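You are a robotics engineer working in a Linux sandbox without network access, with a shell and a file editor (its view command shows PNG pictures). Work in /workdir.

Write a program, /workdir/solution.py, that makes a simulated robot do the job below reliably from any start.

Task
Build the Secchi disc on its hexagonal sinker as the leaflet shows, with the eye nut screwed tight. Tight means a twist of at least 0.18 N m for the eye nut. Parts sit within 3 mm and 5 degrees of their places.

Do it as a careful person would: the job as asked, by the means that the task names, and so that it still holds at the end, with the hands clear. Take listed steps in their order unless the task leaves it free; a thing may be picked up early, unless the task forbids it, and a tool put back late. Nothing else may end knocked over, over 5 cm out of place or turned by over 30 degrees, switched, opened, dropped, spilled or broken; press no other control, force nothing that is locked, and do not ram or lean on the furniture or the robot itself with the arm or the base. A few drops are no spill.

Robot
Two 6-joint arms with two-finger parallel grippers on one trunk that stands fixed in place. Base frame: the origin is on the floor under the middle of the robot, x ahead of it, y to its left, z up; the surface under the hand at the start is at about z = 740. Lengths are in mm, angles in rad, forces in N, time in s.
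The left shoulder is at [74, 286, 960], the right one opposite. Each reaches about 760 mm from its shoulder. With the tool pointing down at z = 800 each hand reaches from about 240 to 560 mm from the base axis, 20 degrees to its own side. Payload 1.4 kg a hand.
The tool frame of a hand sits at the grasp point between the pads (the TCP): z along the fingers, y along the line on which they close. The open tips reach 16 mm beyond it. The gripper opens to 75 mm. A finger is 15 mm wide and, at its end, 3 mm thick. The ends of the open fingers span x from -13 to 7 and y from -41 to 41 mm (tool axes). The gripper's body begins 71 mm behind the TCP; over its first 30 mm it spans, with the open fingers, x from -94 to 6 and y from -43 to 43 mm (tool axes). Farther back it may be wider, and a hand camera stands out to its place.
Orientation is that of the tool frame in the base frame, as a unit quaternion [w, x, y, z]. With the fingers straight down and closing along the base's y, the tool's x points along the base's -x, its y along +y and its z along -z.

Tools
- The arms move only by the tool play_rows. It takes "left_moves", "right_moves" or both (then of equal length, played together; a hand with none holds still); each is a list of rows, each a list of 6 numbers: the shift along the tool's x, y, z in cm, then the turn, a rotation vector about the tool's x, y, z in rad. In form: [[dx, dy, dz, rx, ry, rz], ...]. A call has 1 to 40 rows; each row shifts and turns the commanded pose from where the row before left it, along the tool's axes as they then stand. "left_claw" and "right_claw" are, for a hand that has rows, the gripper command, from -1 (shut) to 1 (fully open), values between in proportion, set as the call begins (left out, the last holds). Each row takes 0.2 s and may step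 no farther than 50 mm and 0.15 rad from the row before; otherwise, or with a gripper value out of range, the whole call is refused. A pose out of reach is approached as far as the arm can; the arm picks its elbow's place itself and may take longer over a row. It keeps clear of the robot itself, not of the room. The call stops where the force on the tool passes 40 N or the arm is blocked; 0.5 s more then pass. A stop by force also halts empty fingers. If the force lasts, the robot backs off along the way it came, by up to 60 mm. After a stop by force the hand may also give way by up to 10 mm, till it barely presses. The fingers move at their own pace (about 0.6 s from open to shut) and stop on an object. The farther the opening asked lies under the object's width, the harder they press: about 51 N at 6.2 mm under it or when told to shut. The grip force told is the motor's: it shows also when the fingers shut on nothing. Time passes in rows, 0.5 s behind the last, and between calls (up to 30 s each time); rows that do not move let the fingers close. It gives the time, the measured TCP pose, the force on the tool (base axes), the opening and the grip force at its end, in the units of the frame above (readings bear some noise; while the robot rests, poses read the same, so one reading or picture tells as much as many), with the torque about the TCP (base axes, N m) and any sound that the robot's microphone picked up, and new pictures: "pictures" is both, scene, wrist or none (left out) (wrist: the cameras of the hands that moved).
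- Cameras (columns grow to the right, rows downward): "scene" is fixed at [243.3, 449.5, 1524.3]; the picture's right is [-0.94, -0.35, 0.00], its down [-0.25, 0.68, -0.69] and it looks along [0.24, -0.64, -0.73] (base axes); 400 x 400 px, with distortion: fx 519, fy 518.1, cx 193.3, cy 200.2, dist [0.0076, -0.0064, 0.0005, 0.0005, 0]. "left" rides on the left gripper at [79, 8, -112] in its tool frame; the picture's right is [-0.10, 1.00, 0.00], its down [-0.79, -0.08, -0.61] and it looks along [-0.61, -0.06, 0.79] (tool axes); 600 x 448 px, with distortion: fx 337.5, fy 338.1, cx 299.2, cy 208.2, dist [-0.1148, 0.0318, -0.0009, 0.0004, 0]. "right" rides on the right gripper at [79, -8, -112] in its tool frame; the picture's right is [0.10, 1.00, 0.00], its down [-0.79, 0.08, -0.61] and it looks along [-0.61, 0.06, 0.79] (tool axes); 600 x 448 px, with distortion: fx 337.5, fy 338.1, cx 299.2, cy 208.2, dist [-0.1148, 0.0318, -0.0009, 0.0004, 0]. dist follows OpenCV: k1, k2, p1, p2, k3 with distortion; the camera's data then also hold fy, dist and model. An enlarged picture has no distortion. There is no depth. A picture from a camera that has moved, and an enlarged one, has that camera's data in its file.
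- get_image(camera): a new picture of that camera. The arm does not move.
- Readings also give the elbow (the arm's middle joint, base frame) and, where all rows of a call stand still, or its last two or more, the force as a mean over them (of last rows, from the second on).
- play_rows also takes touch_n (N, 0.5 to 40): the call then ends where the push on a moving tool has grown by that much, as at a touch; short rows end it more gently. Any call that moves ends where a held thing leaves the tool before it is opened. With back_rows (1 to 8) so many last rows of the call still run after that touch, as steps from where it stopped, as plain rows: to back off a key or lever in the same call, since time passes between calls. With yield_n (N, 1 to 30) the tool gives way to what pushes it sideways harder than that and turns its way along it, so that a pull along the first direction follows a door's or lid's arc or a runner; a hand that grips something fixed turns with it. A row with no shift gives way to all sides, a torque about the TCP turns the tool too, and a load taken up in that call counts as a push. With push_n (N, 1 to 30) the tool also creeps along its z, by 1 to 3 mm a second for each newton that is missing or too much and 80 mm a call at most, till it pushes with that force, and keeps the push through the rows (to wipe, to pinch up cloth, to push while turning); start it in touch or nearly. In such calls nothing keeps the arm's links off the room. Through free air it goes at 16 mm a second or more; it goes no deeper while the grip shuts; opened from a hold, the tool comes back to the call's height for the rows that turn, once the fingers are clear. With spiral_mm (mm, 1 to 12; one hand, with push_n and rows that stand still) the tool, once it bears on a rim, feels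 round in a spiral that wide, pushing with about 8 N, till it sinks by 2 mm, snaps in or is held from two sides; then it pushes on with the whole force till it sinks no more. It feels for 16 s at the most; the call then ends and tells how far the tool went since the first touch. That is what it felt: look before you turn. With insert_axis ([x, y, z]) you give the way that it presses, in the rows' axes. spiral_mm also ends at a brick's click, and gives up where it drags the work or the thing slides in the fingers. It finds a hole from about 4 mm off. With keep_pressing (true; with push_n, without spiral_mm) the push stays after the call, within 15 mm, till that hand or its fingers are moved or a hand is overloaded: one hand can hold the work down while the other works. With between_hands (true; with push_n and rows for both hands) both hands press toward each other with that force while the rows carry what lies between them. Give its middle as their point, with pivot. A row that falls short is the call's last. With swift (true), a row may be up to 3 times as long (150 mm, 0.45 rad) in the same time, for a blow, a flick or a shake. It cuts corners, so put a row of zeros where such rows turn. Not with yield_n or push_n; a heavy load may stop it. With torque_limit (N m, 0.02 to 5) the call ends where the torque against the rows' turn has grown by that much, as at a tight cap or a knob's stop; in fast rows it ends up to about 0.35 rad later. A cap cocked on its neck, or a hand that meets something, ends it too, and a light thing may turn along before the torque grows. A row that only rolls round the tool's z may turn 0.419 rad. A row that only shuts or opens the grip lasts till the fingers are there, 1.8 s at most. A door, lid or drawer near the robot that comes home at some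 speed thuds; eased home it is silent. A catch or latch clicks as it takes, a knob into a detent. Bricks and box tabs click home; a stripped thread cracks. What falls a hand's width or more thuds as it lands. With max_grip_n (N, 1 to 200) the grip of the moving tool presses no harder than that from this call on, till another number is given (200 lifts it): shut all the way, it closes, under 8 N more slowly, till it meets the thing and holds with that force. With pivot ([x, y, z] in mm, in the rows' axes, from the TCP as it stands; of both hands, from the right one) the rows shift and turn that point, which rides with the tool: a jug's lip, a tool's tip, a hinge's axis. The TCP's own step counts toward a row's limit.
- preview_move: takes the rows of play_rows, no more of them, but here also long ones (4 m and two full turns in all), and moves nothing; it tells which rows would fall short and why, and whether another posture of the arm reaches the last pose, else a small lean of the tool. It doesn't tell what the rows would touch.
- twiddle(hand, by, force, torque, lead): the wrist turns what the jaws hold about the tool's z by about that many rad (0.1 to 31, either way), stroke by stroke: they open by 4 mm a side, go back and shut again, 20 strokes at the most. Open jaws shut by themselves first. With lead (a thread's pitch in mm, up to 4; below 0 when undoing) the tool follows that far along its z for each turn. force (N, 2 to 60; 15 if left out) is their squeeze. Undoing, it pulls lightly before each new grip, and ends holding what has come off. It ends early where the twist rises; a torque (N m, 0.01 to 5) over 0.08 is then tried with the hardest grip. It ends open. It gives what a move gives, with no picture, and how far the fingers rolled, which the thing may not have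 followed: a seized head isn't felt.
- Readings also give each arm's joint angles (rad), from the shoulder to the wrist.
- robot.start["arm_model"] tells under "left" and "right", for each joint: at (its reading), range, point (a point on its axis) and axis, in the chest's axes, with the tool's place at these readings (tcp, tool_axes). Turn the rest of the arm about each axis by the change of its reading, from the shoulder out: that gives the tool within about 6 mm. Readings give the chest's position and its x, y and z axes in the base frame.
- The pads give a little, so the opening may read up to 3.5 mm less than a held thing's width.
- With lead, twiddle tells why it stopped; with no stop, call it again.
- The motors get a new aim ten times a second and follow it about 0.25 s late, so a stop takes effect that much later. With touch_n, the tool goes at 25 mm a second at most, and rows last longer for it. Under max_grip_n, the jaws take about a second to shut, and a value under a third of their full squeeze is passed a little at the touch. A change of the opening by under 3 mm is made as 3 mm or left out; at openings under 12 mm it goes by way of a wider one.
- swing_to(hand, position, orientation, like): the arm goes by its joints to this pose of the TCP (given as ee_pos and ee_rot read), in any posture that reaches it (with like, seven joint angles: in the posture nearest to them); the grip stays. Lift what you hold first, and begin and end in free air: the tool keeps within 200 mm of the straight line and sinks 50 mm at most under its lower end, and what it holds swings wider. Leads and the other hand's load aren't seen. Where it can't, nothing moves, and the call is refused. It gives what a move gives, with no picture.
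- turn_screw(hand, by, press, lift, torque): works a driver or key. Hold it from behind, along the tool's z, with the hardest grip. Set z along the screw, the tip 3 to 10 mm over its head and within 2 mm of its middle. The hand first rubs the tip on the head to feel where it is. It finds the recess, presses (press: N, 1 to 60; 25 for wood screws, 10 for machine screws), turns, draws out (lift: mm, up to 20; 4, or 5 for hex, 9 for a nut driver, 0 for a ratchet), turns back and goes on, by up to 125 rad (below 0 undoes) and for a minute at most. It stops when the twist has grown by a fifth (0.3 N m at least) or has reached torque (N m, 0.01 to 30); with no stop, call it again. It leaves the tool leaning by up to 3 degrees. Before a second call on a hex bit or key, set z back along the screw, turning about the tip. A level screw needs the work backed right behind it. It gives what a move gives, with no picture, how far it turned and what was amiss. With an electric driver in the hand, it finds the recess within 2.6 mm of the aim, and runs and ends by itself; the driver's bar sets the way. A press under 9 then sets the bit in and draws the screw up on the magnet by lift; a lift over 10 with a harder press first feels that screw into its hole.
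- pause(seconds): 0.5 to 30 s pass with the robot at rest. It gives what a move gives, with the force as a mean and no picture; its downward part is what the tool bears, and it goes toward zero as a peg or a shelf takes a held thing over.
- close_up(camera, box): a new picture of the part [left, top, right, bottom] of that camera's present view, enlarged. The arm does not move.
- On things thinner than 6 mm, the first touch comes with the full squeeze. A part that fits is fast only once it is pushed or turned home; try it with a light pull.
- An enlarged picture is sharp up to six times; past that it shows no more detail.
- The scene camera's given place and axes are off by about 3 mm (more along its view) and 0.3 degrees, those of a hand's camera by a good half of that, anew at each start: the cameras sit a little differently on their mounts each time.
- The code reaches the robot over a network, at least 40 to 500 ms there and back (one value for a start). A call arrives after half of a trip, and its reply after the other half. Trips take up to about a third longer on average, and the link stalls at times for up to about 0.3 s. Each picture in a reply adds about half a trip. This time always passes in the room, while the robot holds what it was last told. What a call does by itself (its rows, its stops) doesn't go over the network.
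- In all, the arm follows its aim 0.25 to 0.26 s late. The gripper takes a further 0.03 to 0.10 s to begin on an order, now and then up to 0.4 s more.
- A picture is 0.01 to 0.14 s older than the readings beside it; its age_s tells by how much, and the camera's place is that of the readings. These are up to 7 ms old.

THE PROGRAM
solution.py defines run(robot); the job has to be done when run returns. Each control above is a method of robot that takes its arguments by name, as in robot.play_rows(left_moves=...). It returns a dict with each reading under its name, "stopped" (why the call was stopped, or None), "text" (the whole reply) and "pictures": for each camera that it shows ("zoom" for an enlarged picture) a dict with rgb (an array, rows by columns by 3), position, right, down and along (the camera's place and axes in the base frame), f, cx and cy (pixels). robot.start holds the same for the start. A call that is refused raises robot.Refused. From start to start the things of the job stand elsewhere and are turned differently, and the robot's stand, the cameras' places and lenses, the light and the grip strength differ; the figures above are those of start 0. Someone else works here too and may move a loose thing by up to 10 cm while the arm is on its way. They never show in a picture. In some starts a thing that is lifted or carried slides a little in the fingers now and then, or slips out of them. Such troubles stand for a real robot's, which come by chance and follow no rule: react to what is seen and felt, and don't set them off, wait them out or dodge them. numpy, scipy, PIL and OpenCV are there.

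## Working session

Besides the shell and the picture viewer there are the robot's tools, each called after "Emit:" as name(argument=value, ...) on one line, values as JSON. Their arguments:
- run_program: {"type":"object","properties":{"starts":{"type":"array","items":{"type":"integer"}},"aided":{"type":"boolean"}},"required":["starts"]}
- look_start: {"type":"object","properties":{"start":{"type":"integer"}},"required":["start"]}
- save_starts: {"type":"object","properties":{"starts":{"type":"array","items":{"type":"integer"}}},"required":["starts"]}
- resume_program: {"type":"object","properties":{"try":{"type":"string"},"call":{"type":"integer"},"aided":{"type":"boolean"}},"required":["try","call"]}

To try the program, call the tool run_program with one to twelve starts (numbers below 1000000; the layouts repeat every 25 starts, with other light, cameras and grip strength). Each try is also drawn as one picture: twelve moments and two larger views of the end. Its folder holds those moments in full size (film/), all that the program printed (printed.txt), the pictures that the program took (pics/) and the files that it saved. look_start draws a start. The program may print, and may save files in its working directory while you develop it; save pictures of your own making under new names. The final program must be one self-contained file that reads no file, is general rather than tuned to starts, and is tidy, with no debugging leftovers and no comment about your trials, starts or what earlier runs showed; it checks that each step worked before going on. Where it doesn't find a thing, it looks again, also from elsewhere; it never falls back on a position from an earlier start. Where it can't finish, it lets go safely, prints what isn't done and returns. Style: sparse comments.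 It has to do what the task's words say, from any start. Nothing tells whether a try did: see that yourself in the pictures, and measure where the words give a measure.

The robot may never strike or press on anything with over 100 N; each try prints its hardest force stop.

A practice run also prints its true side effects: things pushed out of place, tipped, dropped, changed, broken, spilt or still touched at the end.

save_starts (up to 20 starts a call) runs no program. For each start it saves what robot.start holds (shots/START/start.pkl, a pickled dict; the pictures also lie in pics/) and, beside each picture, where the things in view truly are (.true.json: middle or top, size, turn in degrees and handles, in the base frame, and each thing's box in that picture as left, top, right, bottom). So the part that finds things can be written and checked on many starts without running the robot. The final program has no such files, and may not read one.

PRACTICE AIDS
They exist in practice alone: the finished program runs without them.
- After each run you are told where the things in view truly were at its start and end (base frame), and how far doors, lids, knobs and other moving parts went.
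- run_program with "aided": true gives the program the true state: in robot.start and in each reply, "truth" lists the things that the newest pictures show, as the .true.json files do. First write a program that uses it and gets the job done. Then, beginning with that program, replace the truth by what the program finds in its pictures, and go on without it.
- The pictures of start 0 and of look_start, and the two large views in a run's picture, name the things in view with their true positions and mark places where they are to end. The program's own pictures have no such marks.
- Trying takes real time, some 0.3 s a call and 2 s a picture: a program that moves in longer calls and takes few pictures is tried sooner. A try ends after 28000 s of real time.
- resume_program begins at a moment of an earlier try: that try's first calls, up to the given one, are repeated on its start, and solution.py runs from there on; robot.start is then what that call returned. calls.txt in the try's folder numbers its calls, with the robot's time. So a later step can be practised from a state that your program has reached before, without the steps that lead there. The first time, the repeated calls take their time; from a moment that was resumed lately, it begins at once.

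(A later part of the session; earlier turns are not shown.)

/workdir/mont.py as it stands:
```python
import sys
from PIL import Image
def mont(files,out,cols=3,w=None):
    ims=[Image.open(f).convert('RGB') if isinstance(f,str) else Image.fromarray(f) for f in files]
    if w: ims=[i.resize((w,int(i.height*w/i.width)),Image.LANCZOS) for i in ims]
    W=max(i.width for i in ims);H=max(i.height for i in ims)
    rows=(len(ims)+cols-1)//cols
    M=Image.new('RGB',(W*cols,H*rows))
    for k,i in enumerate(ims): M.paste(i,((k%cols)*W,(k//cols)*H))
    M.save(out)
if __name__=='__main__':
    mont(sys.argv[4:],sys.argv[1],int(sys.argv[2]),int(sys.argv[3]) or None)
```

Emit:
run_program(starts=[100,101,102,103,104,105,106,107,108,109,110,111], aided=true)

```text
start 100: the program ran to its end; ended at 25 s after 13 calls; force stops 0; side effects: none; picture: runs/015_start100/film.png
truly, at the start (base frame, mm): rubber cushion middle [433.0, -44.0, 752.0], turned -78.0 degrees; rubber cushion middle [453.0, -218.0, 752.0], turned 125.0 degrees; quartered disc middle [492.0, 90.0, 774.0], turned -90.0 degrees; brass collar middle [504.0, -369.0, 744.0], turned 47.0 degrees; eye nut middle [451.0, -282.0, 757.0], turned -130.0 degrees; hexagonal sinker middle [492.0, -120.0, 791.0], turned -90.0 degrees; green work board middle [492.0, -70.0, 757.0], turned -90.0 degrees; clipboard middle [550.0, 700.0, 859.0], turned -90.0 degrees
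truly, at the end (base frame, mm): rubber cushion middle [433.0, -44.0, 752.0], turned -78.0 degrees; rubber cushion middle [453.0, -218.0, 752.0], turned 125.0 degrees; quartered disc middle [492.0, 90.0, 774.0], turned -90.0 degrees; brass collar middle [504.0, -369.0, 744.0], turned 47.0 degrees; eye nut middle [451.0, -282.0, 757.0], turned -130.0 degrees
right [-0.03  0.29  1.59  1.36  1.57 -0.03] 113.06023847576762
right [0.53 0.62 1.28 1.29 1.57 0.08] 67.64409886205266
left [0.73 0.83 0.75 1.64 1.51 0.63] 16.625481086152547

start 101: the program ran to its end; ended at 30 s after 13 calls; force stops 0; side effects: none; picture: runs/015_start101/film.png
truly, at the start (base frame, mm): rubber cushion middle [465.0, -197.0, 752.0], turned -29.0 degrees; rubber cushion middle [440.0, 65.0, 752.0], turned 110.0 degrees; quartered disc middle [492.0, 190.0, 774.0], turned -90.0 degrees; brass collar middle [396.0, -196.0, 752.0], turned 22.0 degrees; eye nut middle [484.0, -79.0, 757.0], turned -130.0 degrees; hexagonal sinker middle [492.0, -20.0, 791.0], turned -90.0 degrees; green work board middle [492.0, 30.0, 757.0], turned -90.0 degrees; secchi disc leaflet middle [699.0, 5.0, 883.0], turned -92.0 degrees
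truly, at the end (base frame, mm): rubber cushion middle [465.0, -197.0, 752.0], turned -29.0 degrees; rubber cushion middle [440.0, 65.0, 752.0], turned 110.0 degrees; quartered disc middle [492.0, 190.0, 774.0], turned -90.0 degrees; brass collar middle [396.0, -196.0, 752.0], turned 22.0 degrees; eye nut middle [484.0, -79.0, 757.0], turned -130.0 degrees
right [0.26 0.34 1.53 1.37 1.55 0.26] 103.7959750365938
right [0.71 0.95 0.71 1.53 1.56 0.26] 14.101980186321953
left [0.54 0.51 1.28 1.44 1.53 0.44] 67.63984928024564

start 102: the program ran to its end; ended at 35 s after 13 calls; force stops 0; side effects: none; picture: runs/015_start102/film.png
truly, at the start (base frame, mm): rubber cushion middle [515.0, -196.0, 752.0], turned 14.0 degrees; rubber cushion middle [443.0, -158.0, 752.0], turned -108.0 degrees; quartered disc middle [492.0, 140.0, 774.0], turned -90.0 degrees; brass collar middle [393.0, -316.0, 744.0], turned 111.0 degrees; eye nut middle [449.0, -308.0, 749.0], turned -120.0 degrees; hexagonal sinker middle [492.0, -70.0, 791.0], turned -90.0 degrees; green work board middle [492.0, -20.0, 757.0], turned -90.0 degrees
truly, at the end (base frame, mm): rubber cushion middle [515.0, -196.0, 752.0], turned 14.0 degrees; rubber cushion middle [443.0, -158.0, 752.0], turned -108.0 degrees; quartered disc middle [492.0, 140.0, 774.0], turned -90.0 degrees; brass collar middle [393.0, -316.0, 744.0], turned 111.0 degrees; eye nut middle [449.0, -308.0, 749.0], turned -120.0 degrees
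right [0.12 0.3  1.58 1.36 1.56 0.12] 111.30830549491031
right [0.63 0.75 1.06 1.38 1.56 0.18] 42.676174888926425
left [0.64 0.64 1.07 1.51 1.52 0.54] 44.00634579006112

start 103: the program ran to its end; ended at 31 s after 13 calls; force stops 0; side effects: none; picture: runs/015_start103/film.png
truly, at the start (base frame, mm): rubber cushion middle [421.0, -27.0, 752.0], turned 103.0 degrees; rubber cushion middle [404.0, -102.0, 752.0], turned 47.0 degrees; quartered disc middle [492.0, 240.0, 774.0], turned -90.0 degrees; brass collar middle [554.0, -217.0, 744.0], turned -93.0 degrees; eye nut middle [481.0, -28.0, 757.0], turned 155.0 degrees; hexagonal sinker middle [492.0, 30.0, 791.0], turned -90.0 degrees; green work board middle [492.0, 80.0, 757.0], turned -90.0 degrees; secchi disc leaflet middle [703.0, 41.0, 883.0], turned -90.0 degrees
truly, at the end (base frame, mm): rubber cushion middle [421.0, -27.0, 752.0], turned 103.0 degrees; rubber cushion middle [404.0, -102.0, 752.0], turned 47.0 degrees; quartered disc middle [492.0, 240.0, 774.0], turned -90.0 degrees; brass collar middle [554.0, -217.0, 744.0], turned -93.0 degrees; eye nut middle [481.0, -28.0, 757.0], turned 155.0 degrees
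right [0.39 0.4  1.44 1.39 1.53 0.39] 90.80597254133085
right [0.79 1.2  0.24 1.75 1.55 0.34] -17.52387423629432
left [0.42 0.42 1.42 1.4  1.54 0.32] 86.94398750572014

start 104: the program ran to its end; ended at 32 s after 13 calls; force stops 0; side effects: none; picture: runs/015_start104/film.png
truly, at the start (base frame, mm): rubber cushion middle [499.0, -189.0, 752.0], turned -174.0 degrees; rubber cushion middle [389.0, -170.0, 752.0], turned 71.0 degrees; quartered disc middle [492.0, 190.0, 774.0], turned -90.0 degrees; brass collar middle [524.0, -244.0, 749.0], turned 116.0 degrees; eye nut middle [408.0, -237.0, 753.0], turned 33.0 degrees; hexagonal sinker middle [492.0, -20.0, 791.0], turned -90.0 degrees; green work board middle [492.0, 30.0, 757.0], turned -90.0 degrees; secchi disc leaflet middle [698.0, 28.0, 883.0], turned -92.0 degrees
truly, at the end (base frame, mm): rubber cushion middle [499.0, -189.0, 752.0], turned -174.0 degrees; rubber cushion middle [389.0, -170.0, 752.0], turned 71.0 degrees; quartered disc middle [492.0, 190.0, 774.0], turned -90.0 degrees; brass collar middle [524.0, -244.0, 749.0], turned 116.0 degrees; eye nut middle [408.0, -237.0, 753.0], turned 33.0 degrees
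right [0.26 0.34 1.53 1.37 1.55 0.26] 103.7959750365938
right [0.71 0.95 0.71 1.53 1.56 0.26] 14.101980186321953
left [0.54 0.51 1.28 1.44 1.53 0.44] 67.63984928024564

start 105: the program ran to its end; ended at 23 s after 13 calls; force stops 0; side effects: none; picture: runs/015_start105/film.png
truly, at the start (base frame, mm): rubber cushion middle [546.0, 111.0, 752.0], turned 1.0 degrees; rubber cushion middle [478.0, -51.0, 752.0], turned 104.0 degrees; quartered disc middle [542.0, 240.0, 774.0], turned -90.0 degrees; brass collar middle [527.0, -194.0, 749.0], turned -110.0 degrees; eye nut middle [628.0, -223.0, 749.0], turned 73.0 degrees
truly, at the end (base frame, mm): rubber cushion middle [546.0, 111.0, 752.0], turned 1.0 degrees; rubber cushion middle [478.0, -51.0, 752.0], turned 104.0 degrees; quartered disc middle [542.0, 240.0, 774.0], turned -90.0 degrees; brass collar middle [527.0, -194.0, 749.0], turned -110.0 degrees; eye nut middle [628.0, -223.0, 749.0], turned 73.0 degrees
right [0.35 0.55 1.22 1.47 1.54 0.35] 60.825836886653406
right [0.79 1.2  0.24 1.75 1.55 0.34] -17.52387423629432
left [0.38 0.57 1.19 1.48 1.54 0.28] 57.25167149472742

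start 106: the program ran to its end; ended at 28 s after 13 calls; force stops 0; side effects: none; picture: runs/015_start106/film.png
truly, at the start (base frame, mm): rubber cushion middle [558.0, -368.0, 744.0], turned -14.0 degrees; rubber cushion middle [490.0, -37.0, 752.0], turned -122.0 degrees; quartered disc middle [542.0, 90.0, 774.0], turned -90.0 degrees; brass collar middle [433.0, -180.0, 751.0], turned 104.0 degrees; eye nut middle [554.0, -44.0, 757.0], turned -152.0 degrees; hexagonal sinker middle [542.0, -120.0, 791.0], turned -90.0 degrees; green work board middle [542.0, -70.0, 757.0], turned -90.0 degrees
truly, at the end (base frame, mm): rubber cushion middle [558.0, -368.0, 744.0], turned -14.0 degrees; rubber cushion middle [490.0, -37.0, 752.0], turned -122.0 degrees; quartered disc middle [542.0, 90.0, 774.0], turned -90.0 degrees; brass collar middle [433.0, -180.0, 751.0], turned 104.0 degrees; eye nut middle [554.0, -44.0, 757.0], turned -152.0 degrees
right [-0.03  0.44  1.38  1.42  1.57 -0.03] 81.65373400267947
right [0.53 0.62 1.28 1.29 1.57 0.08] 67.64409886205266
left [0.68 1.11 0.24 1.88 1.52 0.57] -9.325034469235106

start 107: the program ran to its end; ended at 33 s after 13 calls; force stops 0; side effects: none; picture: runs/015_start107/film.png
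truly, at the start (base frame, mm): rubber cushion middle [515.0, -152.0, 752.0], turned -153.0 degrees; rubber cushion middle [384.0, -173.0, 751.0], turned 89.0 degrees; quartered disc middle [492.0, 190.0, 774.0], turned -90.0 degrees; brass collar middle [493.0, 66.0, 752.0], turned -103.0 degrees; eye nut middle [411.0, -253.0, 752.0], turned -21.0 degrees; hexagonal sinker middle [492.0, -20.0, 791.0], turned -90.0 degrees; green work board middle [492.0, 30.0, 757.0], turned -90.0 degrees
truly, at the end (base frame, mm): rubber cushion middle [515.0, -152.0, 752.0], turned -153.0 degrees; rubber cushion middle [384.0, -173.0, 751.0], turned 89.0 degrees; quartered disc middle [492.0, 190.0, 774.0], turned -90.0 degrees; brass collar middle [493.0, 66.0, 752.0], turned -103.0 degrees; eye nut middle [411.0, -253.0, 752.0], turned -21.0 degrees
right [0.26 0.34 1.53 1.37 1.55 0.26] 103.7959750365938
right [0.71 0.95 0.71 1.53 1.56 0.26] 14.101980186321953
left [0.54 0.51 1.28 1.44 1.53 0.44] 67.63984928024564

start 108: the program ran to its end; ended at 24 s after 13 calls; force stops 0; side effects: none; picture: runs/015_start108/film.png
truly, at the start (base frame, mm): rubber cushion middle [578.0, -356.0, 744.0], turned -155.0 degrees; rubber cushion middle [491.0, -60.0, 752.0], turned -166.0 degrees; quartered disc middle [492.0, 90.0, 774.0], turned -90.0 degrees; brass collar middle [514.0, -328.0, 752.0], turned -38.0 degrees; eye nut middle [424.0, -340.0, 752.0], turned -127.0 degrees; hexagonal sinker middle [492.0, -120.0, 791.0], turned -90.0 degrees; green work board middle [492.0, -70.0, 757.0], turned -90.0 degrees; clipboard middle [550.0, 700.0, 859.0], turned -90.0 degrees
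truly, at the end (base frame, mm): rubber cushion middle [578.0, -356.0, 744.0], turned -155.0 degrees; rubber cushion middle [491.0, -60.0, 752.0], turned -166.0 degrees; quartered disc middle [492.0, 90.0, 774.0], turned -90.0 degrees; brass collar middle [514.0, -328.0, 752.0], turned -38.0 degrees; eye nut middle [424.0, -340.0, 752.0], turned -127.0 degrees; hexagonal sinker middle [492.0, -120.0, 791.0], turned -90.0 degrees
right [-0.03  0.29  1.59  1.36  1.57 -0.03] 113.06023847576762
right [0.53 0.62 1.28 1.29 1.57 0.08] 67.64409886205266
left [0.73 0.83 0.75 1.64 1.51 0.63] 16.625481086152547

start 109: the program ran to its end; ended at 30 s after 13 calls; force stops 0; side effects: none; picture: runs/015_start109/film.png
truly, at the start (base frame, mm): rubber cushion middle [601.0, -193.0, 750.0], turned -132.0 degrees; rubber cushion middle [482.0, -38.0, 752.0], turned 91.0 degrees; quartered disc middle [542.0, 240.0, 774.0], turned -90.0 degrees; brass collar middle [536.0, 114.0, 752.0], turned -2.0 degrees; eye nut middle [454.0, -85.0, 757.0], turned 1.0 degrees; green work board middle [542.0, 80.0, 757.0], turned -90.0 degrees; hexagonal sinker middle [542.0, 30.0, 791.0], turned -90.0 degrees
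truly, at the end (base frame, mm): rubber cushion middle [601.0, -193.0, 750.0], turned -132.0 degrees; rubber cushion middle [482.0, -38.0, 752.0], turned 91.0 degrees; quartered disc middle [542.0, 240.0, 774.0], turned -90.0 degrees; brass collar middle [536.0, 114.0, 752.0], turned -2.0 degrees; eye nut middle [454.0, -85.0, 757.0], turned 1.0 degrees
right [0.35 0.55 1.22 1.47 1.54 0.35] 60.825836886653406
right [0.79 1.2  0.24 1.75 1.55 0.34] -17.52387423629432
left [0.38 0.57 1.19 1.48 1.54 0.28] 57.25167149472742

start 110: the program ran to its end; ended at 31 s after 13 calls; force stops 0; side effects: none; picture: runs/015_start110/film.png
truly, at the start (base frame, mm): rubber cushion middle [431.0, -167.0, 752.0], turned 17.0 degrees; rubber cushion middle [508.0, -270.0, 752.0], turned 5.0 degrees; quartered disc middle [492.0, 140.0, 774.0], turned -90.0 degrees; brass collar middle [431.0, 1.0, 752.0], turned -27.0 degrees; eye nut middle [413.0, -318.0, 749.0], turned -66.0 degrees; hexagonal sinker middle [492.0, -70.0, 791.0], turned -90.0 degrees; green work board middle [492.0, -20.0, 757.0], turned -90.0 degrees; secchi disc leaflet middle [697.0, -119.0, 883.0], turned -90.0 degrees
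truly, at the end (base frame, mm): rubber cushion middle [431.0, -167.0, 752.0], turned 17.0 degrees; rubber cushion middle [508.0, -270.0, 752.0], turned 5.0 degrees; quartered disc middle [492.0, 140.0, 774.0], turned -90.0 degrees; brass collar middle [431.0, 1.0, 752.0], turned -27.0 degrees; eye nut middle [413.0, -318.0, 749.0], turned -66.0 degrees
right [0.12 0.3  1.58 1.36 1.56 0.12] 111.30830549491031
right [0.63 0.75 1.06 1.38 1.56 0.18] 42.676174888926425
left [0.64 0.64 1.07 1.51 1.52 0.54] 44.00634579006112

start 111: the program ran to its end; ended at 30 s after 13 calls; force stops 0; side effects: none; picture: runs/015_start111/film.png
truly, at the start (base frame, mm): rubber cushion middle [487.0, -92.0, 752.0], turned -90.0 degrees; rubber cushion middle [421.0, -64.0, 752.0], turned -56.0 degrees; quartered disc middle [492.0, 240.0, 774.0], turned -90.0 degrees; brass collar middle [497.0, -198.0, 749.0], turned 28.0 degrees; eye nut middle [581.0, -206.0, 749.0], turned 107.0 degrees; hexagonal sinker middle [492.0, 30.0, 791.0], turned -90.0 degrees; green work board middle [492.0, 80.0, 757.0], turned -90.0 degrees; secchi disc leaflet middle [693.0, -55.0, 883.0], turned -88.0 degrees
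truly, at the end (base frame, mm): rubber cushion middle [487.0, -92.0, 752.0], turned -90.0 degrees; rubber cushion middle [421.0, -64.0, 752.0], turned -56.0 degrees; quartered disc middle [492.0, 240.0, 774.0], turned -90.0 degrees; brass collar middle [497.0, -198.0, 749.0], turned 28.0 degrees; eye nut middle [581.0, -206.0, 749.0], turned 107.0 degrees
right [0.39 0.4  1.44 1.39 1.53 0.39] 90.80597254133085
right [0.79 1.2  0.24 1.75 1.55 0.34] -17.52387423629432
left [0.42 0.42 1.42 1.4  1.54 0.32] 86.94398750572014
```

Emit:
run_program(starts=[112,113,114,115,116,117,118,119,120,121,122,123], aided=true)

```text
start 112: the program ran to its end; ended at 32 s after 13 calls; force stops 0; side effects: none; picture: runs/016_start112/film.png
truly, at the start (base frame, mm): rubber cushion middle [563.0, -143.0, 749.0], turned -68.0 degrees; rubber cushion middle [445.0, -169.0, 744.0], turned -43.0 degrees; quartered disc middle [492.0, 290.0, 774.0], turned -90.0 degrees; brass collar middle [397.0, -77.0, 752.0], turned 81.0 degrees; eye nut middle [437.0, 16.0, 757.0], turned 78.0 degrees; hexagonal sinker middle [492.0, 80.0, 791.0], turned -90.0 degrees; green work board middle [492.0, 130.0, 757.0], turned -90.0 degrees; secchi disc leaflet middle [695.0, 104.0, 883.0], turned -88.0 degrees
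truly, at the end (base frame, mm): rubber cushion middle [563.0, -143.0, 749.0], turned -68.0 degrees; rubber cushion middle [445.0, -169.0, 744.0], turned -43.0 degrees; quartered disc middle [492.0, 290.0, 774.0], turned -90.0 degrees; brass collar middle [397.0, -77.0, 752.0], turned 81.0 degrees; eye nut middle [437.0, 16.0, 757.0], turned 78.0 degrees; green work board middle [492.0, 130.0, 757.0], turned -90.0 degrees
right [0.51 0.49 1.32 1.43 1.52 0.51] 72.78688542655465
right [0.85 1.23 0.24 1.72 1.55 0.4 ] -51.71097834172372
left [0.29 0.35 1.52 1.38 1.55 0.19] 101.35443023516706

start 113: the program ran to its end; ended at 25 s after 13 calls; force stops 0; side effects: none; picture: runs/016_start113/film.png
truly, at the start (base frame, mm): rubber cushion middle [530.0, -370.0, 744.0], turned -18.0 degrees; rubber cushion middle [396.0, -316.0, 752.0], turned -164.0 degrees; quartered disc middle [492.0, 90.0, 774.0], turned -90.0 degrees; brass collar middle [483.0, -48.0, 752.0], turned -71.0 degrees; eye nut middle [489.0, -310.0, 757.0], turned -121.0 degrees; hexagonal sinker middle [492.0, -120.0, 791.0], turned -90.0 degrees; clipboard middle [550.0, 700.0, 859.0], turned -90.0 degrees; green work board middle [492.0, -70.0, 757.0], turned -90.0 degrees
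truly, at the end (base frame, mm): rubber cushion middle [530.0, -370.0, 744.0], turned -18.0 degrees; rubber cushion middle [396.0, -316.0, 752.0], turned -164.0 degrees; quartered disc middle [492.0, 90.0, 774.0], turned -90.0 degrees; brass collar middle [483.0, -48.0, 752.0], turned -71.0 degrees; eye nut middle [489.0, -310.0, 757.0], turned -121.0 degrees; clipboard middle [550.0, 700.0, 859.0], turned -90.0 degrees; hexagonal sinker middle [492.0, -120.0, 791.0], turned -90.0 degrees
right [-0.03  0.29  1.59  1.36  1.57 -0.03] 113.06023847576762
right [0.53 0.62 1.28 1.29 1.57 0.08] 67.64409886205266
left [0.73 0.83 0.75 1.64 1.51 0.63] 16.625481086152547

start 114: the program ran to its end; ended at 38 s after 13 calls; force stops 0; side effects: none; picture: runs/016_start114/film.png
truly, at the start (base frame, mm): rubber cushion middle [480.0, -96.0, 752.0], turned -133.0 degrees; rubber cushion middle [411.0, -189.0, 752.0], turned -151.0 degrees; quartered disc middle [492.0, 190.0, 774.0], turned -90.0 degrees; brass collar middle [450.0, -270.0, 744.0], turned -115.0 degrees; eye nut middle [520.0, -273.0, 749.0], turned -85.0 degrees; hexagonal sinker middle [492.0, -20.0, 791.0], turned -90.0 degrees; green work board middle [492.0, 30.0, 757.0], turned -90.0 degrees; secchi disc leaflet middle [701.0, 12.0, 883.0], turned -91.0 degrees
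truly, at the end (base frame, mm): rubber cushion middle [480.0, -96.0, 752.0], turned -133.0 degrees; rubber cushion middle [411.0, -189.0, 752.0], turned -151.0 degrees; quartered disc middle [492.0, 190.0, 774.0], turned -90.0 degrees; brass collar middle [450.0, -270.0, 744.0], turned -115.0 degrees; eye nut middle [520.0, -273.0, 749.0], turned -85.0 degrees
right [0.26 0.34 1.53 1.37 1.55 0.26] 103.7959750365938
right [0.71 0.95 0.71 1.53 1.56 0.26] 14.101980186321953
left [0.54 0.51 1.28 1.44 1.53 0.44] 67.63984928024564

start 115: the program ran to its end; ended at 33 s after 13 calls; force stops 0; side effects: none; picture: runs/016_start115/film.png
truly, at the start (base frame, mm): rubber cushion middle [464.0, -161.0, 752.0], turned 64.0 degrees; rubber cushion middle [407.0, -124.0, 752.0], turned 111.0 degrees; quartered disc middle [492.0, 140.0, 774.0], turned -90.0 degrees; brass collar middle [487.0, -258.0, 752.0], turned -90.0 degrees; eye nut middle [414.0, -306.0, 749.0], turned 73.0 degrees; green work board middle [492.0, -20.0, 757.0], turned -90.0 degrees; hexagonal sinker middle [492.0, -70.0, 791.0], turned -90.0 degrees; secchi disc leaflet middle [700.0, -80.0, 883.0], turned -89.0 degrees
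truly, at the end (base frame, mm): rubber cushion middle [464.0, -161.0, 752.0], turned 64.0 degrees; rubber cushion middle [407.0, -124.0, 752.0], turned 111.0 degrees; quartered disc middle [492.0, 140.0, 774.0], turned -90.0 degrees; brass collar middle [487.0, -258.0, 752.0], turned -90.0 degrees; eye nut middle [414.0, -306.0, 749.0], turned 73.0 degrees
right [0.12 0.3  1.58 1.36 1.56 0.12] 111.30830549491031
right [0.63 0.75 1.06 1.38 1.56 0.18] 42.676174888926425
left [0.64 0.64 1.07 1.51 1.52 0.54] 44.00634579006112

start 116: the program ran to its end; ended at 32 s after 13 calls; force stops 0; side effects: none; picture: runs/016_start116/film.png
truly, at the start (base frame, mm): rubber cushion middle [440.0, 72.0, 752.0], turned 43.0 degrees; rubber cushion middle [427.0, -80.0, 752.0], turned -84.0 degrees; quartered disc middle [492.0, 190.0, 774.0], turned -90.0 degrees; brass collar middle [390.0, -219.0, 752.0], turned 63.0 degrees; eye nut middle [489.0, -147.0, 757.0], turned 17.0 degrees; green work board middle [492.0, 30.0, 757.0], turned -90.0 degrees; hexagonal sinker middle [492.0, -20.0, 791.0], turned -90.0 degrees; secchi disc leaflet middle [701.0, -44.0, 883.0], turned -90.0 degrees
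truly, at the end (base frame, mm): rubber cushion middle [440.0, 72.0, 752.0], turned 43.0 degrees; rubber cushion middle [427.0, -80.0, 752.0], turned -84.0 degrees; quartered disc middle [492.0, 190.0, 774.0], turned -90.0 degrees; brass collar middle [390.0, -219.0, 752.0], turned 63.0 degrees; eye nut middle [489.0, -147.0, 757.0], turned 17.0 degrees
right [0.26 0.34 1.53 1.37 1.55 0.26] 103.7959750365938
right [0.71 0.95 0.71 1.53 1.56 0.26] 14.101980186321953
left [0.54 0.51 1.28 1.44 1.53 0.44] 67.63984928024564

start 117: the program ran to its end; ended at 30 s after 13 calls; force stops 0; side effects: none; picture: runs/016_start117/film.png
truly, at the start (base frame, mm): rubber cushion middle [482.0, -1.0, 752.0], turned 74.0 degrees; rubber cushion middle [384.0, 56.0, 751.0], turned 55.0 degrees; quartered disc middle [492.0, 140.0, 774.0], turned -90.0 degrees; brass collar middle [544.0, -310.0, 744.0], turned 96.0 degrees; eye nut middle [388.0, -290.0, 752.0], turned 124.0 degrees; hexagonal sinker middle [492.0, -70.0, 791.0], turned -90.0 degrees; green work board middle [492.0, -20.0, 757.0], turned -90.0 degrees; clipboard middle [550.0, 750.0, 859.0], turned -90.0 degrees
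truly, at the end (base frame, mm): rubber cushion middle [482.0, -1.0, 752.0], turned 74.0 degrees; rubber cushion middle [384.0, 56.0, 751.0], turned 55.0 degrees; quartered disc middle [492.0, 140.0, 774.0], turned -90.0 degrees; brass collar middle [544.0, -310.0, 744.0], turned 96.0 degrees; eye nut middle [388.0, -290.0, 752.0], turned 124.0 degrees
right [0.12 0.3  1.58 1.36 1.56 0.12] 111.30830549491031
right [0.63 0.75 1.06 1.38 1.56 0.18] 42.676174888926425
left [0.64 0.64 1.07 1.51 1.52 0.54] 44.00634579006112

start 118: the program ran to its end; ended at 29 s after 13 calls; force stops 0; side effects: none; picture: runs/016_start118/film.png
truly, at the start (base frame, mm): rubber cushion middle [433.0, -129.0, 750.0], turned 112.0 degrees; rubber cushion middle [484.0, -7.0, 752.0], turned -173.0 degrees; quartered disc middle [542.0, 140.0, 774.0], turned -90.0 degrees; brass collar middle [495.0, -133.0, 752.0], turned -174.0 degrees; eye nut middle [421.0, -270.0, 749.0], turned -6.0 degrees; hexagonal sinker middle [542.0, -70.0, 791.0], turned -90.0 degrees; green work board middle [542.0, -20.0, 757.0], turned -90.0 degrees
truly, at the end (base frame, mm): rubber cushion middle [433.0, -129.0, 750.0], turned 112.0 degrees; rubber cushion middle [484.0, -7.0, 752.0], turned -173.0 degrees; quartered disc middle [542.0, 140.0, 774.0], turned -90.0 degrees; brass collar middle [495.0, -133.0, 752.0], turned -174.0 degrees; eye nut middle [421.0, -270.0, 749.0], turned -6.0 degrees
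right [0.11 0.45 1.37 1.42 1.56 0.1 ] 80.01861403370015
right [0.63 0.75 1.06 1.38 1.56 0.18] 42.676174888926425
left [0.59 0.83 0.75 1.65 1.52 0.49] 16.710563384944862

start 119: the program ran to its end; ended at 31 s after 13 calls; force stops 0; side effects: none; picture: runs/016_start119/film.png
truly, at the start (base frame, mm): rubber cushion middle [568.0, -216.0, 744.0], turned -77.0 degrees; rubber cushion middle [481.0, -61.0, 752.0], turned 31.0 degrees; quartered disc middle [492.0, 240.0, 774.0], turned -90.0 degrees; brass collar middle [487.0, -194.0, 749.0], turned 117.0 degrees; eye nut middle [396.0, -198.0, 750.0], turned 91.0 degrees; hexagonal sinker middle [492.0, 30.0, 791.0], turned -90.0 degrees; green work board middle [492.0, 80.0, 757.0], turned -90.0 degrees; secchi disc leaflet middle [695.0, 42.0, 883.0], turned -89.0 degrees
truly, at the end (base frame, mm): rubber cushion middle [568.0, -216.0, 744.0], turned -77.0 degrees; rubber cushion middle [481.0, -61.0, 752.0], turned 31.0 degrees; quartered disc middle [492.0, 240.0, 774.0], turned -90.0 degrees; brass collar middle [487.0, -194.0, 749.0], turned 117.0 degrees; eye nut middle [396.0, -198.0, 750.0], turned 91.0 degrees
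right [0.39 0.4  1.44 1.39 1.53 0.39] 90.80597254133085
right [0.79 1.2  0.24 1.75 1.55 0.34] -17.52387423629432
left [0.42 0.42 1.42 1.4  1.54 0.32] 86.94398750572014

start 120: the program ran to its end; ended at 29 s after 13 calls; force stops 0; side effects: none; picture: runs/016_start120/film.png
truly, at the start (base frame, mm): rubber cushion middle [521.0, -212.0, 744.0], turned 89.0 degrees; rubber cushion middle [499.0, 118.0, 752.0], turned -40.0 degrees; quartered disc middle [542.0, 240.0, 774.0], turned -90.0 degrees; brass collar middle [429.0, -165.0, 750.0], turned -92.0 degrees; eye nut middle [519.0, -132.0, 757.0], turned 93.0 degrees; hexagonal sinker middle [542.0, 30.0, 791.0], turned -90.0 degrees; green work board middle [542.0, 80.0, 757.0], turned -90.0 degrees; secchi disc leaflet middle [745.0, 20.0, 883.0], turned -92.0 degrees
truly, at the end (base frame, mm): rubber cushion middle [521.0, -212.0, 744.0], turned 89.0 degrees; rubber cushion middle [499.0, 118.0, 752.0], turned -40.0 degrees; quartered disc middle [542.0, 240.0, 774.0], turned -90.0 degrees; brass collar middle [429.0, -165.0, 750.0], turned -92.0 degrees; eye nut middle [519.0, -132.0, 757.0], turned 93.0 degrees
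right [0.35 0.55 1.22 1.47 1.54 0.35] 60.825836886653406
right [0.79 1.2  0.24 1.75 1.55 0.34] -17.52387423629432
left [0.38 0.57 1.19 1.48 1.54 0.28] 57.25167149472742

start 121: the program ran to its end; ended at 29 s after 13 calls; force stops 0; side effects: none; picture: runs/016_start121/film.png
truly, at the start (base frame, mm): rubber cushion middle [516.0, -188.0, 752.0], turned -141.0 degrees; rubber cushion middle [384.0, 47.0, 751.0], turned -108.0 degrees; quartered disc middle [492.0, 140.0, 774.0], turned -90.0 degrees; brass collar middle [449.0, -14.0, 752.0], turned 18.0 degrees; eye nut middle [417.0, -127.0, 757.0], turned -153.0 degrees; hexagonal sinker middle [492.0, -70.0, 791.0], turned -90.0 degrees; green work board middle [492.0, -20.0, 757.0], turned -90.0 degrees; secchi disc leaflet middle [697.0, -80.0, 883.0], turned -88.0 degrees; clipboard middle [550.0, 750.0, 859.0], turned -90.0 degrees
truly, at the end (base frame, mm): rubber cushion middle [516.0, -188.0, 752.0], turned -141.0 degrees; rubber cushion middle [384.0, 47.0, 751.0], turned -108.0 degrees; quartered disc middle [492.0, 140.0, 774.0], turned -90.0 degrees; brass collar middle [449.0, -14.0, 752.0], turned 18.0 degrees; eye nut middle [417.0, -127.0, 757.0], turned -153.0 degrees
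right [0.12 0.3  1.58 1.36 1.56 0.12] 111.30830549491031
right [0.63 0.75 1.06 1.38 1.56 0.18] 42.676174888926425
left [0.64 0.64 1.07 1.51 1.52 0.54] 44.00634579006112

start 122: the program ran to its end; ended at 24 s after 13 calls; force stops 0; side effects: none; picture: runs/016_start122/film.png
truly, at the start (base frame, mm): rubber cushion middle [452.0, -28.0, 752.0], turned -115.0 degrees; rubber cushion middle [491.0, 146.0, 752.0], turned -139.0 degrees; quartered disc middle [492.0, 290.0, 774.0], turned -90.0 degrees; brass collar middle [509.0, -133.0, 752.0], turned -166.0 degrees; eye nut middle [390.0, -42.0, 752.0], turned 67.0 degrees
truly, at the end (base frame, mm): rubber cushion middle [452.0, -28.0, 752.0], turned -115.0 degrees; rubber cushion middle [491.0, 146.0, 752.0], turned -139.0 degrees; quartered disc middle [492.0, 290.0, 774.0], turned -90.0 degrees; brass collar middle [509.0, -133.0, 752.0], turned -166.0 degrees; eye nut middle [390.0, -42.0, 752.0], turned 67.0 degrees
right [0.51 0.49 1.32 1.43 1.52 0.51] 72.78688542655465
right [0.85 1.23 0.24 1.72 1.55 0.4 ] -51.71097834172372
left [0.29 0.35 1.52 1.38 1.55 0.19] 101.35443023516706

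start 123: the program ran to its end; ended at 32 s after 13 calls; force stops 0; side effects: none; picture: runs/016_start123/film.png
truly, at the start (base frame, mm): rubber cushion middle [535.0, -207.0, 752.0], turned 120.0 degrees; rubber cushion middle [509.0, -265.0, 744.0], turned 175.0 degrees; quartered disc middle [592.0, 190.0, 774.0], turned -90.0 degrees; brass collar middle [490.0, -144.0, 752.0], turned 135.0 degrees; eye nut middle [514.0, -74.0, 757.0], turned 145.0 degrees; hexagonal sinker middle [592.0, -20.0, 791.0], turned -90.0 degrees; green work board middle [592.0, 30.0, 757.0], turned -90.0 degrees
truly, at the end (base frame, mm): rubber cushion middle [535.0, -207.0, 752.0], turned 120.0 degrees; rubber cushion middle [509.0, -265.0, 744.0], turned 175.0 degrees; quartered disc middle [592.0, 190.0, 774.0], turned -90.0 degrees; brass collar middle [490.0, -144.0, 752.0], turned 135.0 degrees; eye nut middle [514.0, -74.0, 757.0], turned 145.0 degrees
right [0.23 0.49 1.32 1.44 1.55 0.23] 72.99822106735195
right [0.71 0.95 0.71 1.53 1.56 0.26] 14.101980186321953
left [0.49 0.67 1.02 1.54 1.53 0.39] 39.072078586977796
```

```bash
cd /workdir; ls runs/015_start100/pics; python3 mont.py m.png 6 320 $(for i in runs/015_start1?? runs/016_start1??; do ls $i/pics/*scene.png | tail -1; done)
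```

```text
000_left.json
000_left.png
000_right.json
000_right.png
000_scene.json
000_scene.png
004_scene.json
004_scene.png
005_zoom.json
005_zoom.png
006_zoom.json
006_zoom.png
008_right.json
008_right.png
011_right.json
011_right.png
015_left.json
015_left.png
```

View /workdir/m.png

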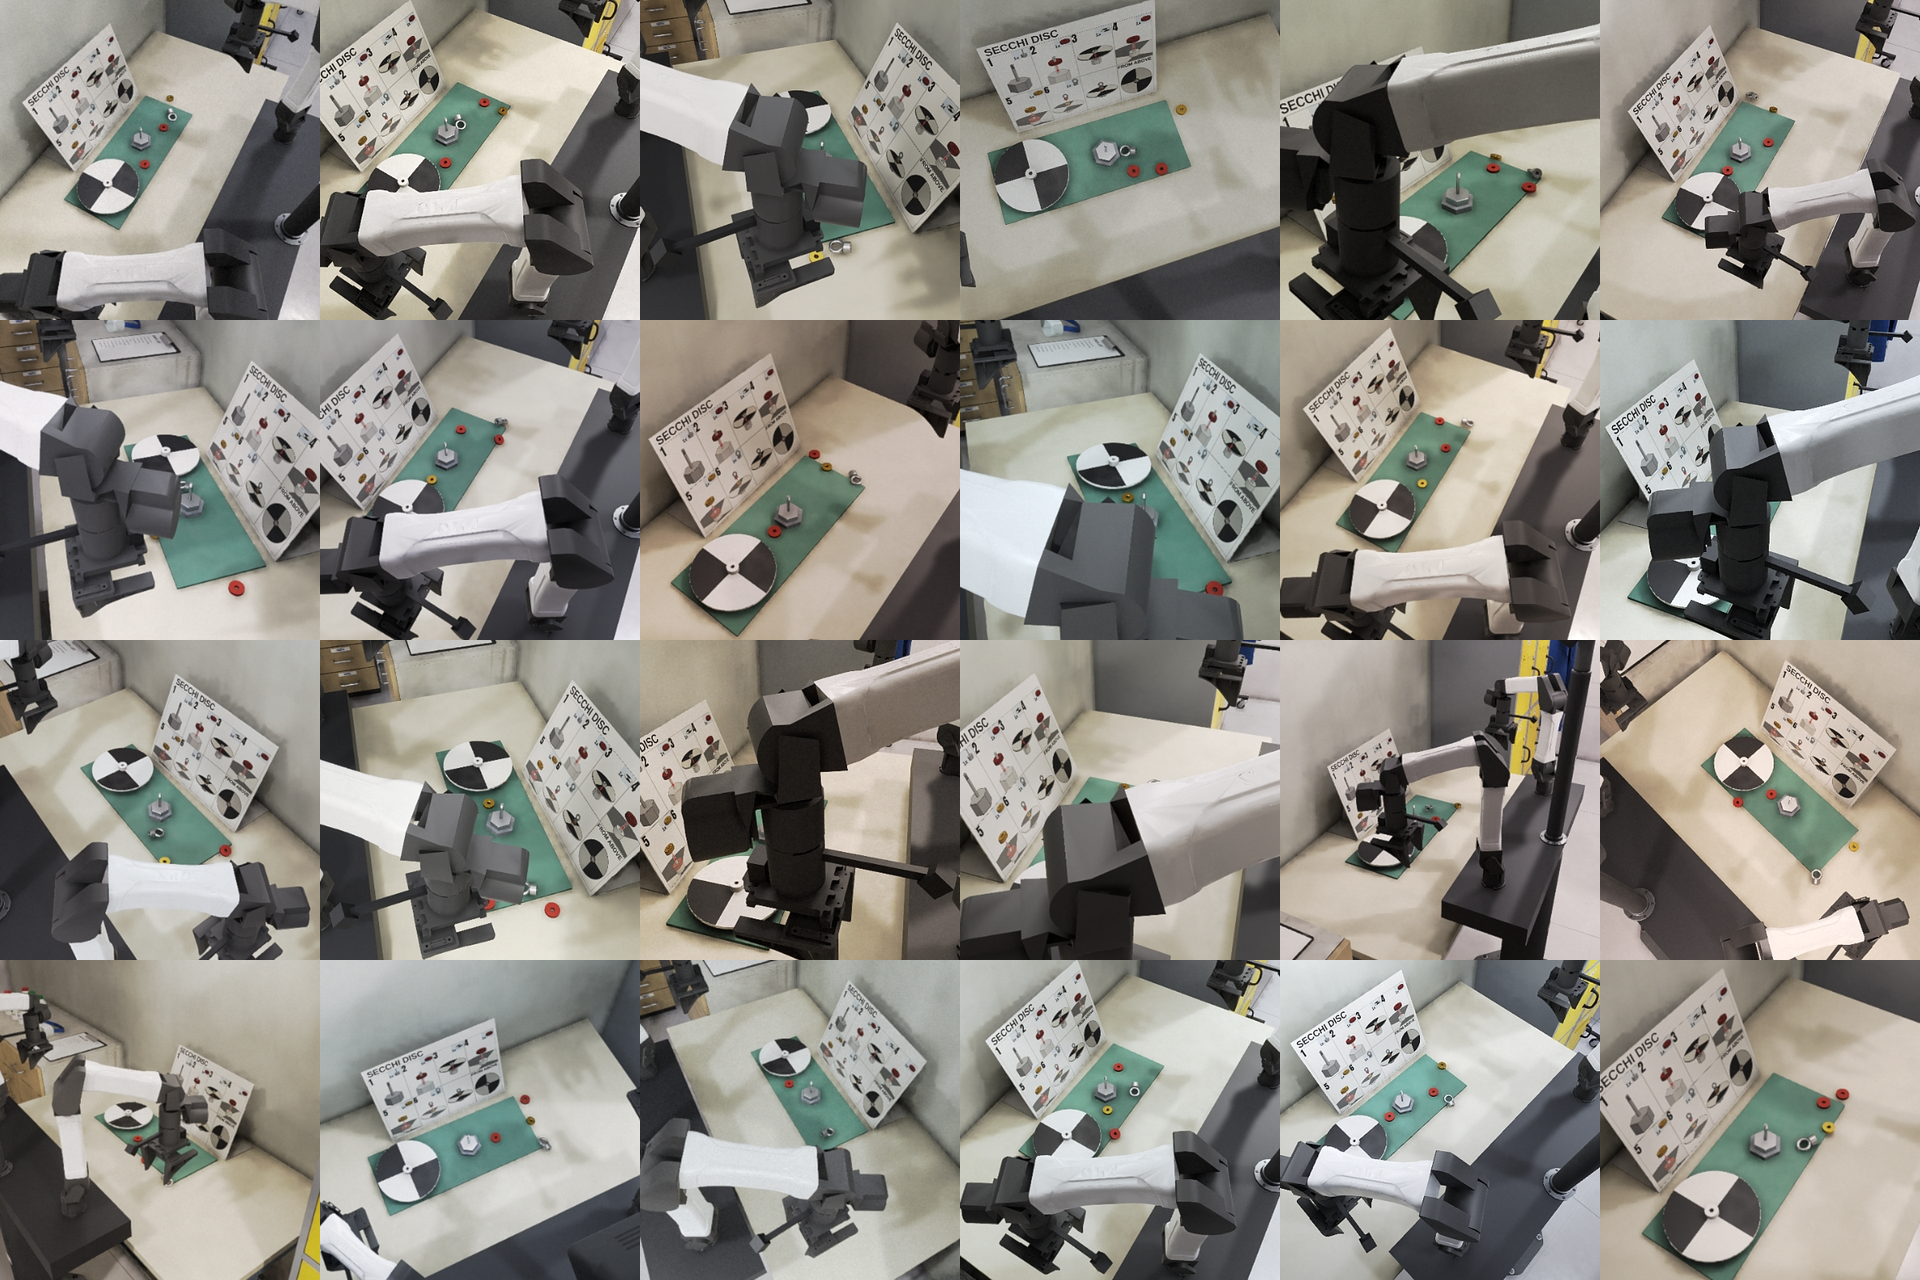

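```bash
cd /workdir
python3 mont.py m.png 3 600 $(for s in 015_start100 015_start105 016_start117 016_start123; do ls runs/$s/pics/0{08,09,1?}_{right,left}.png 2>/dev/null| sort; done)
```

```text
(no output)
```

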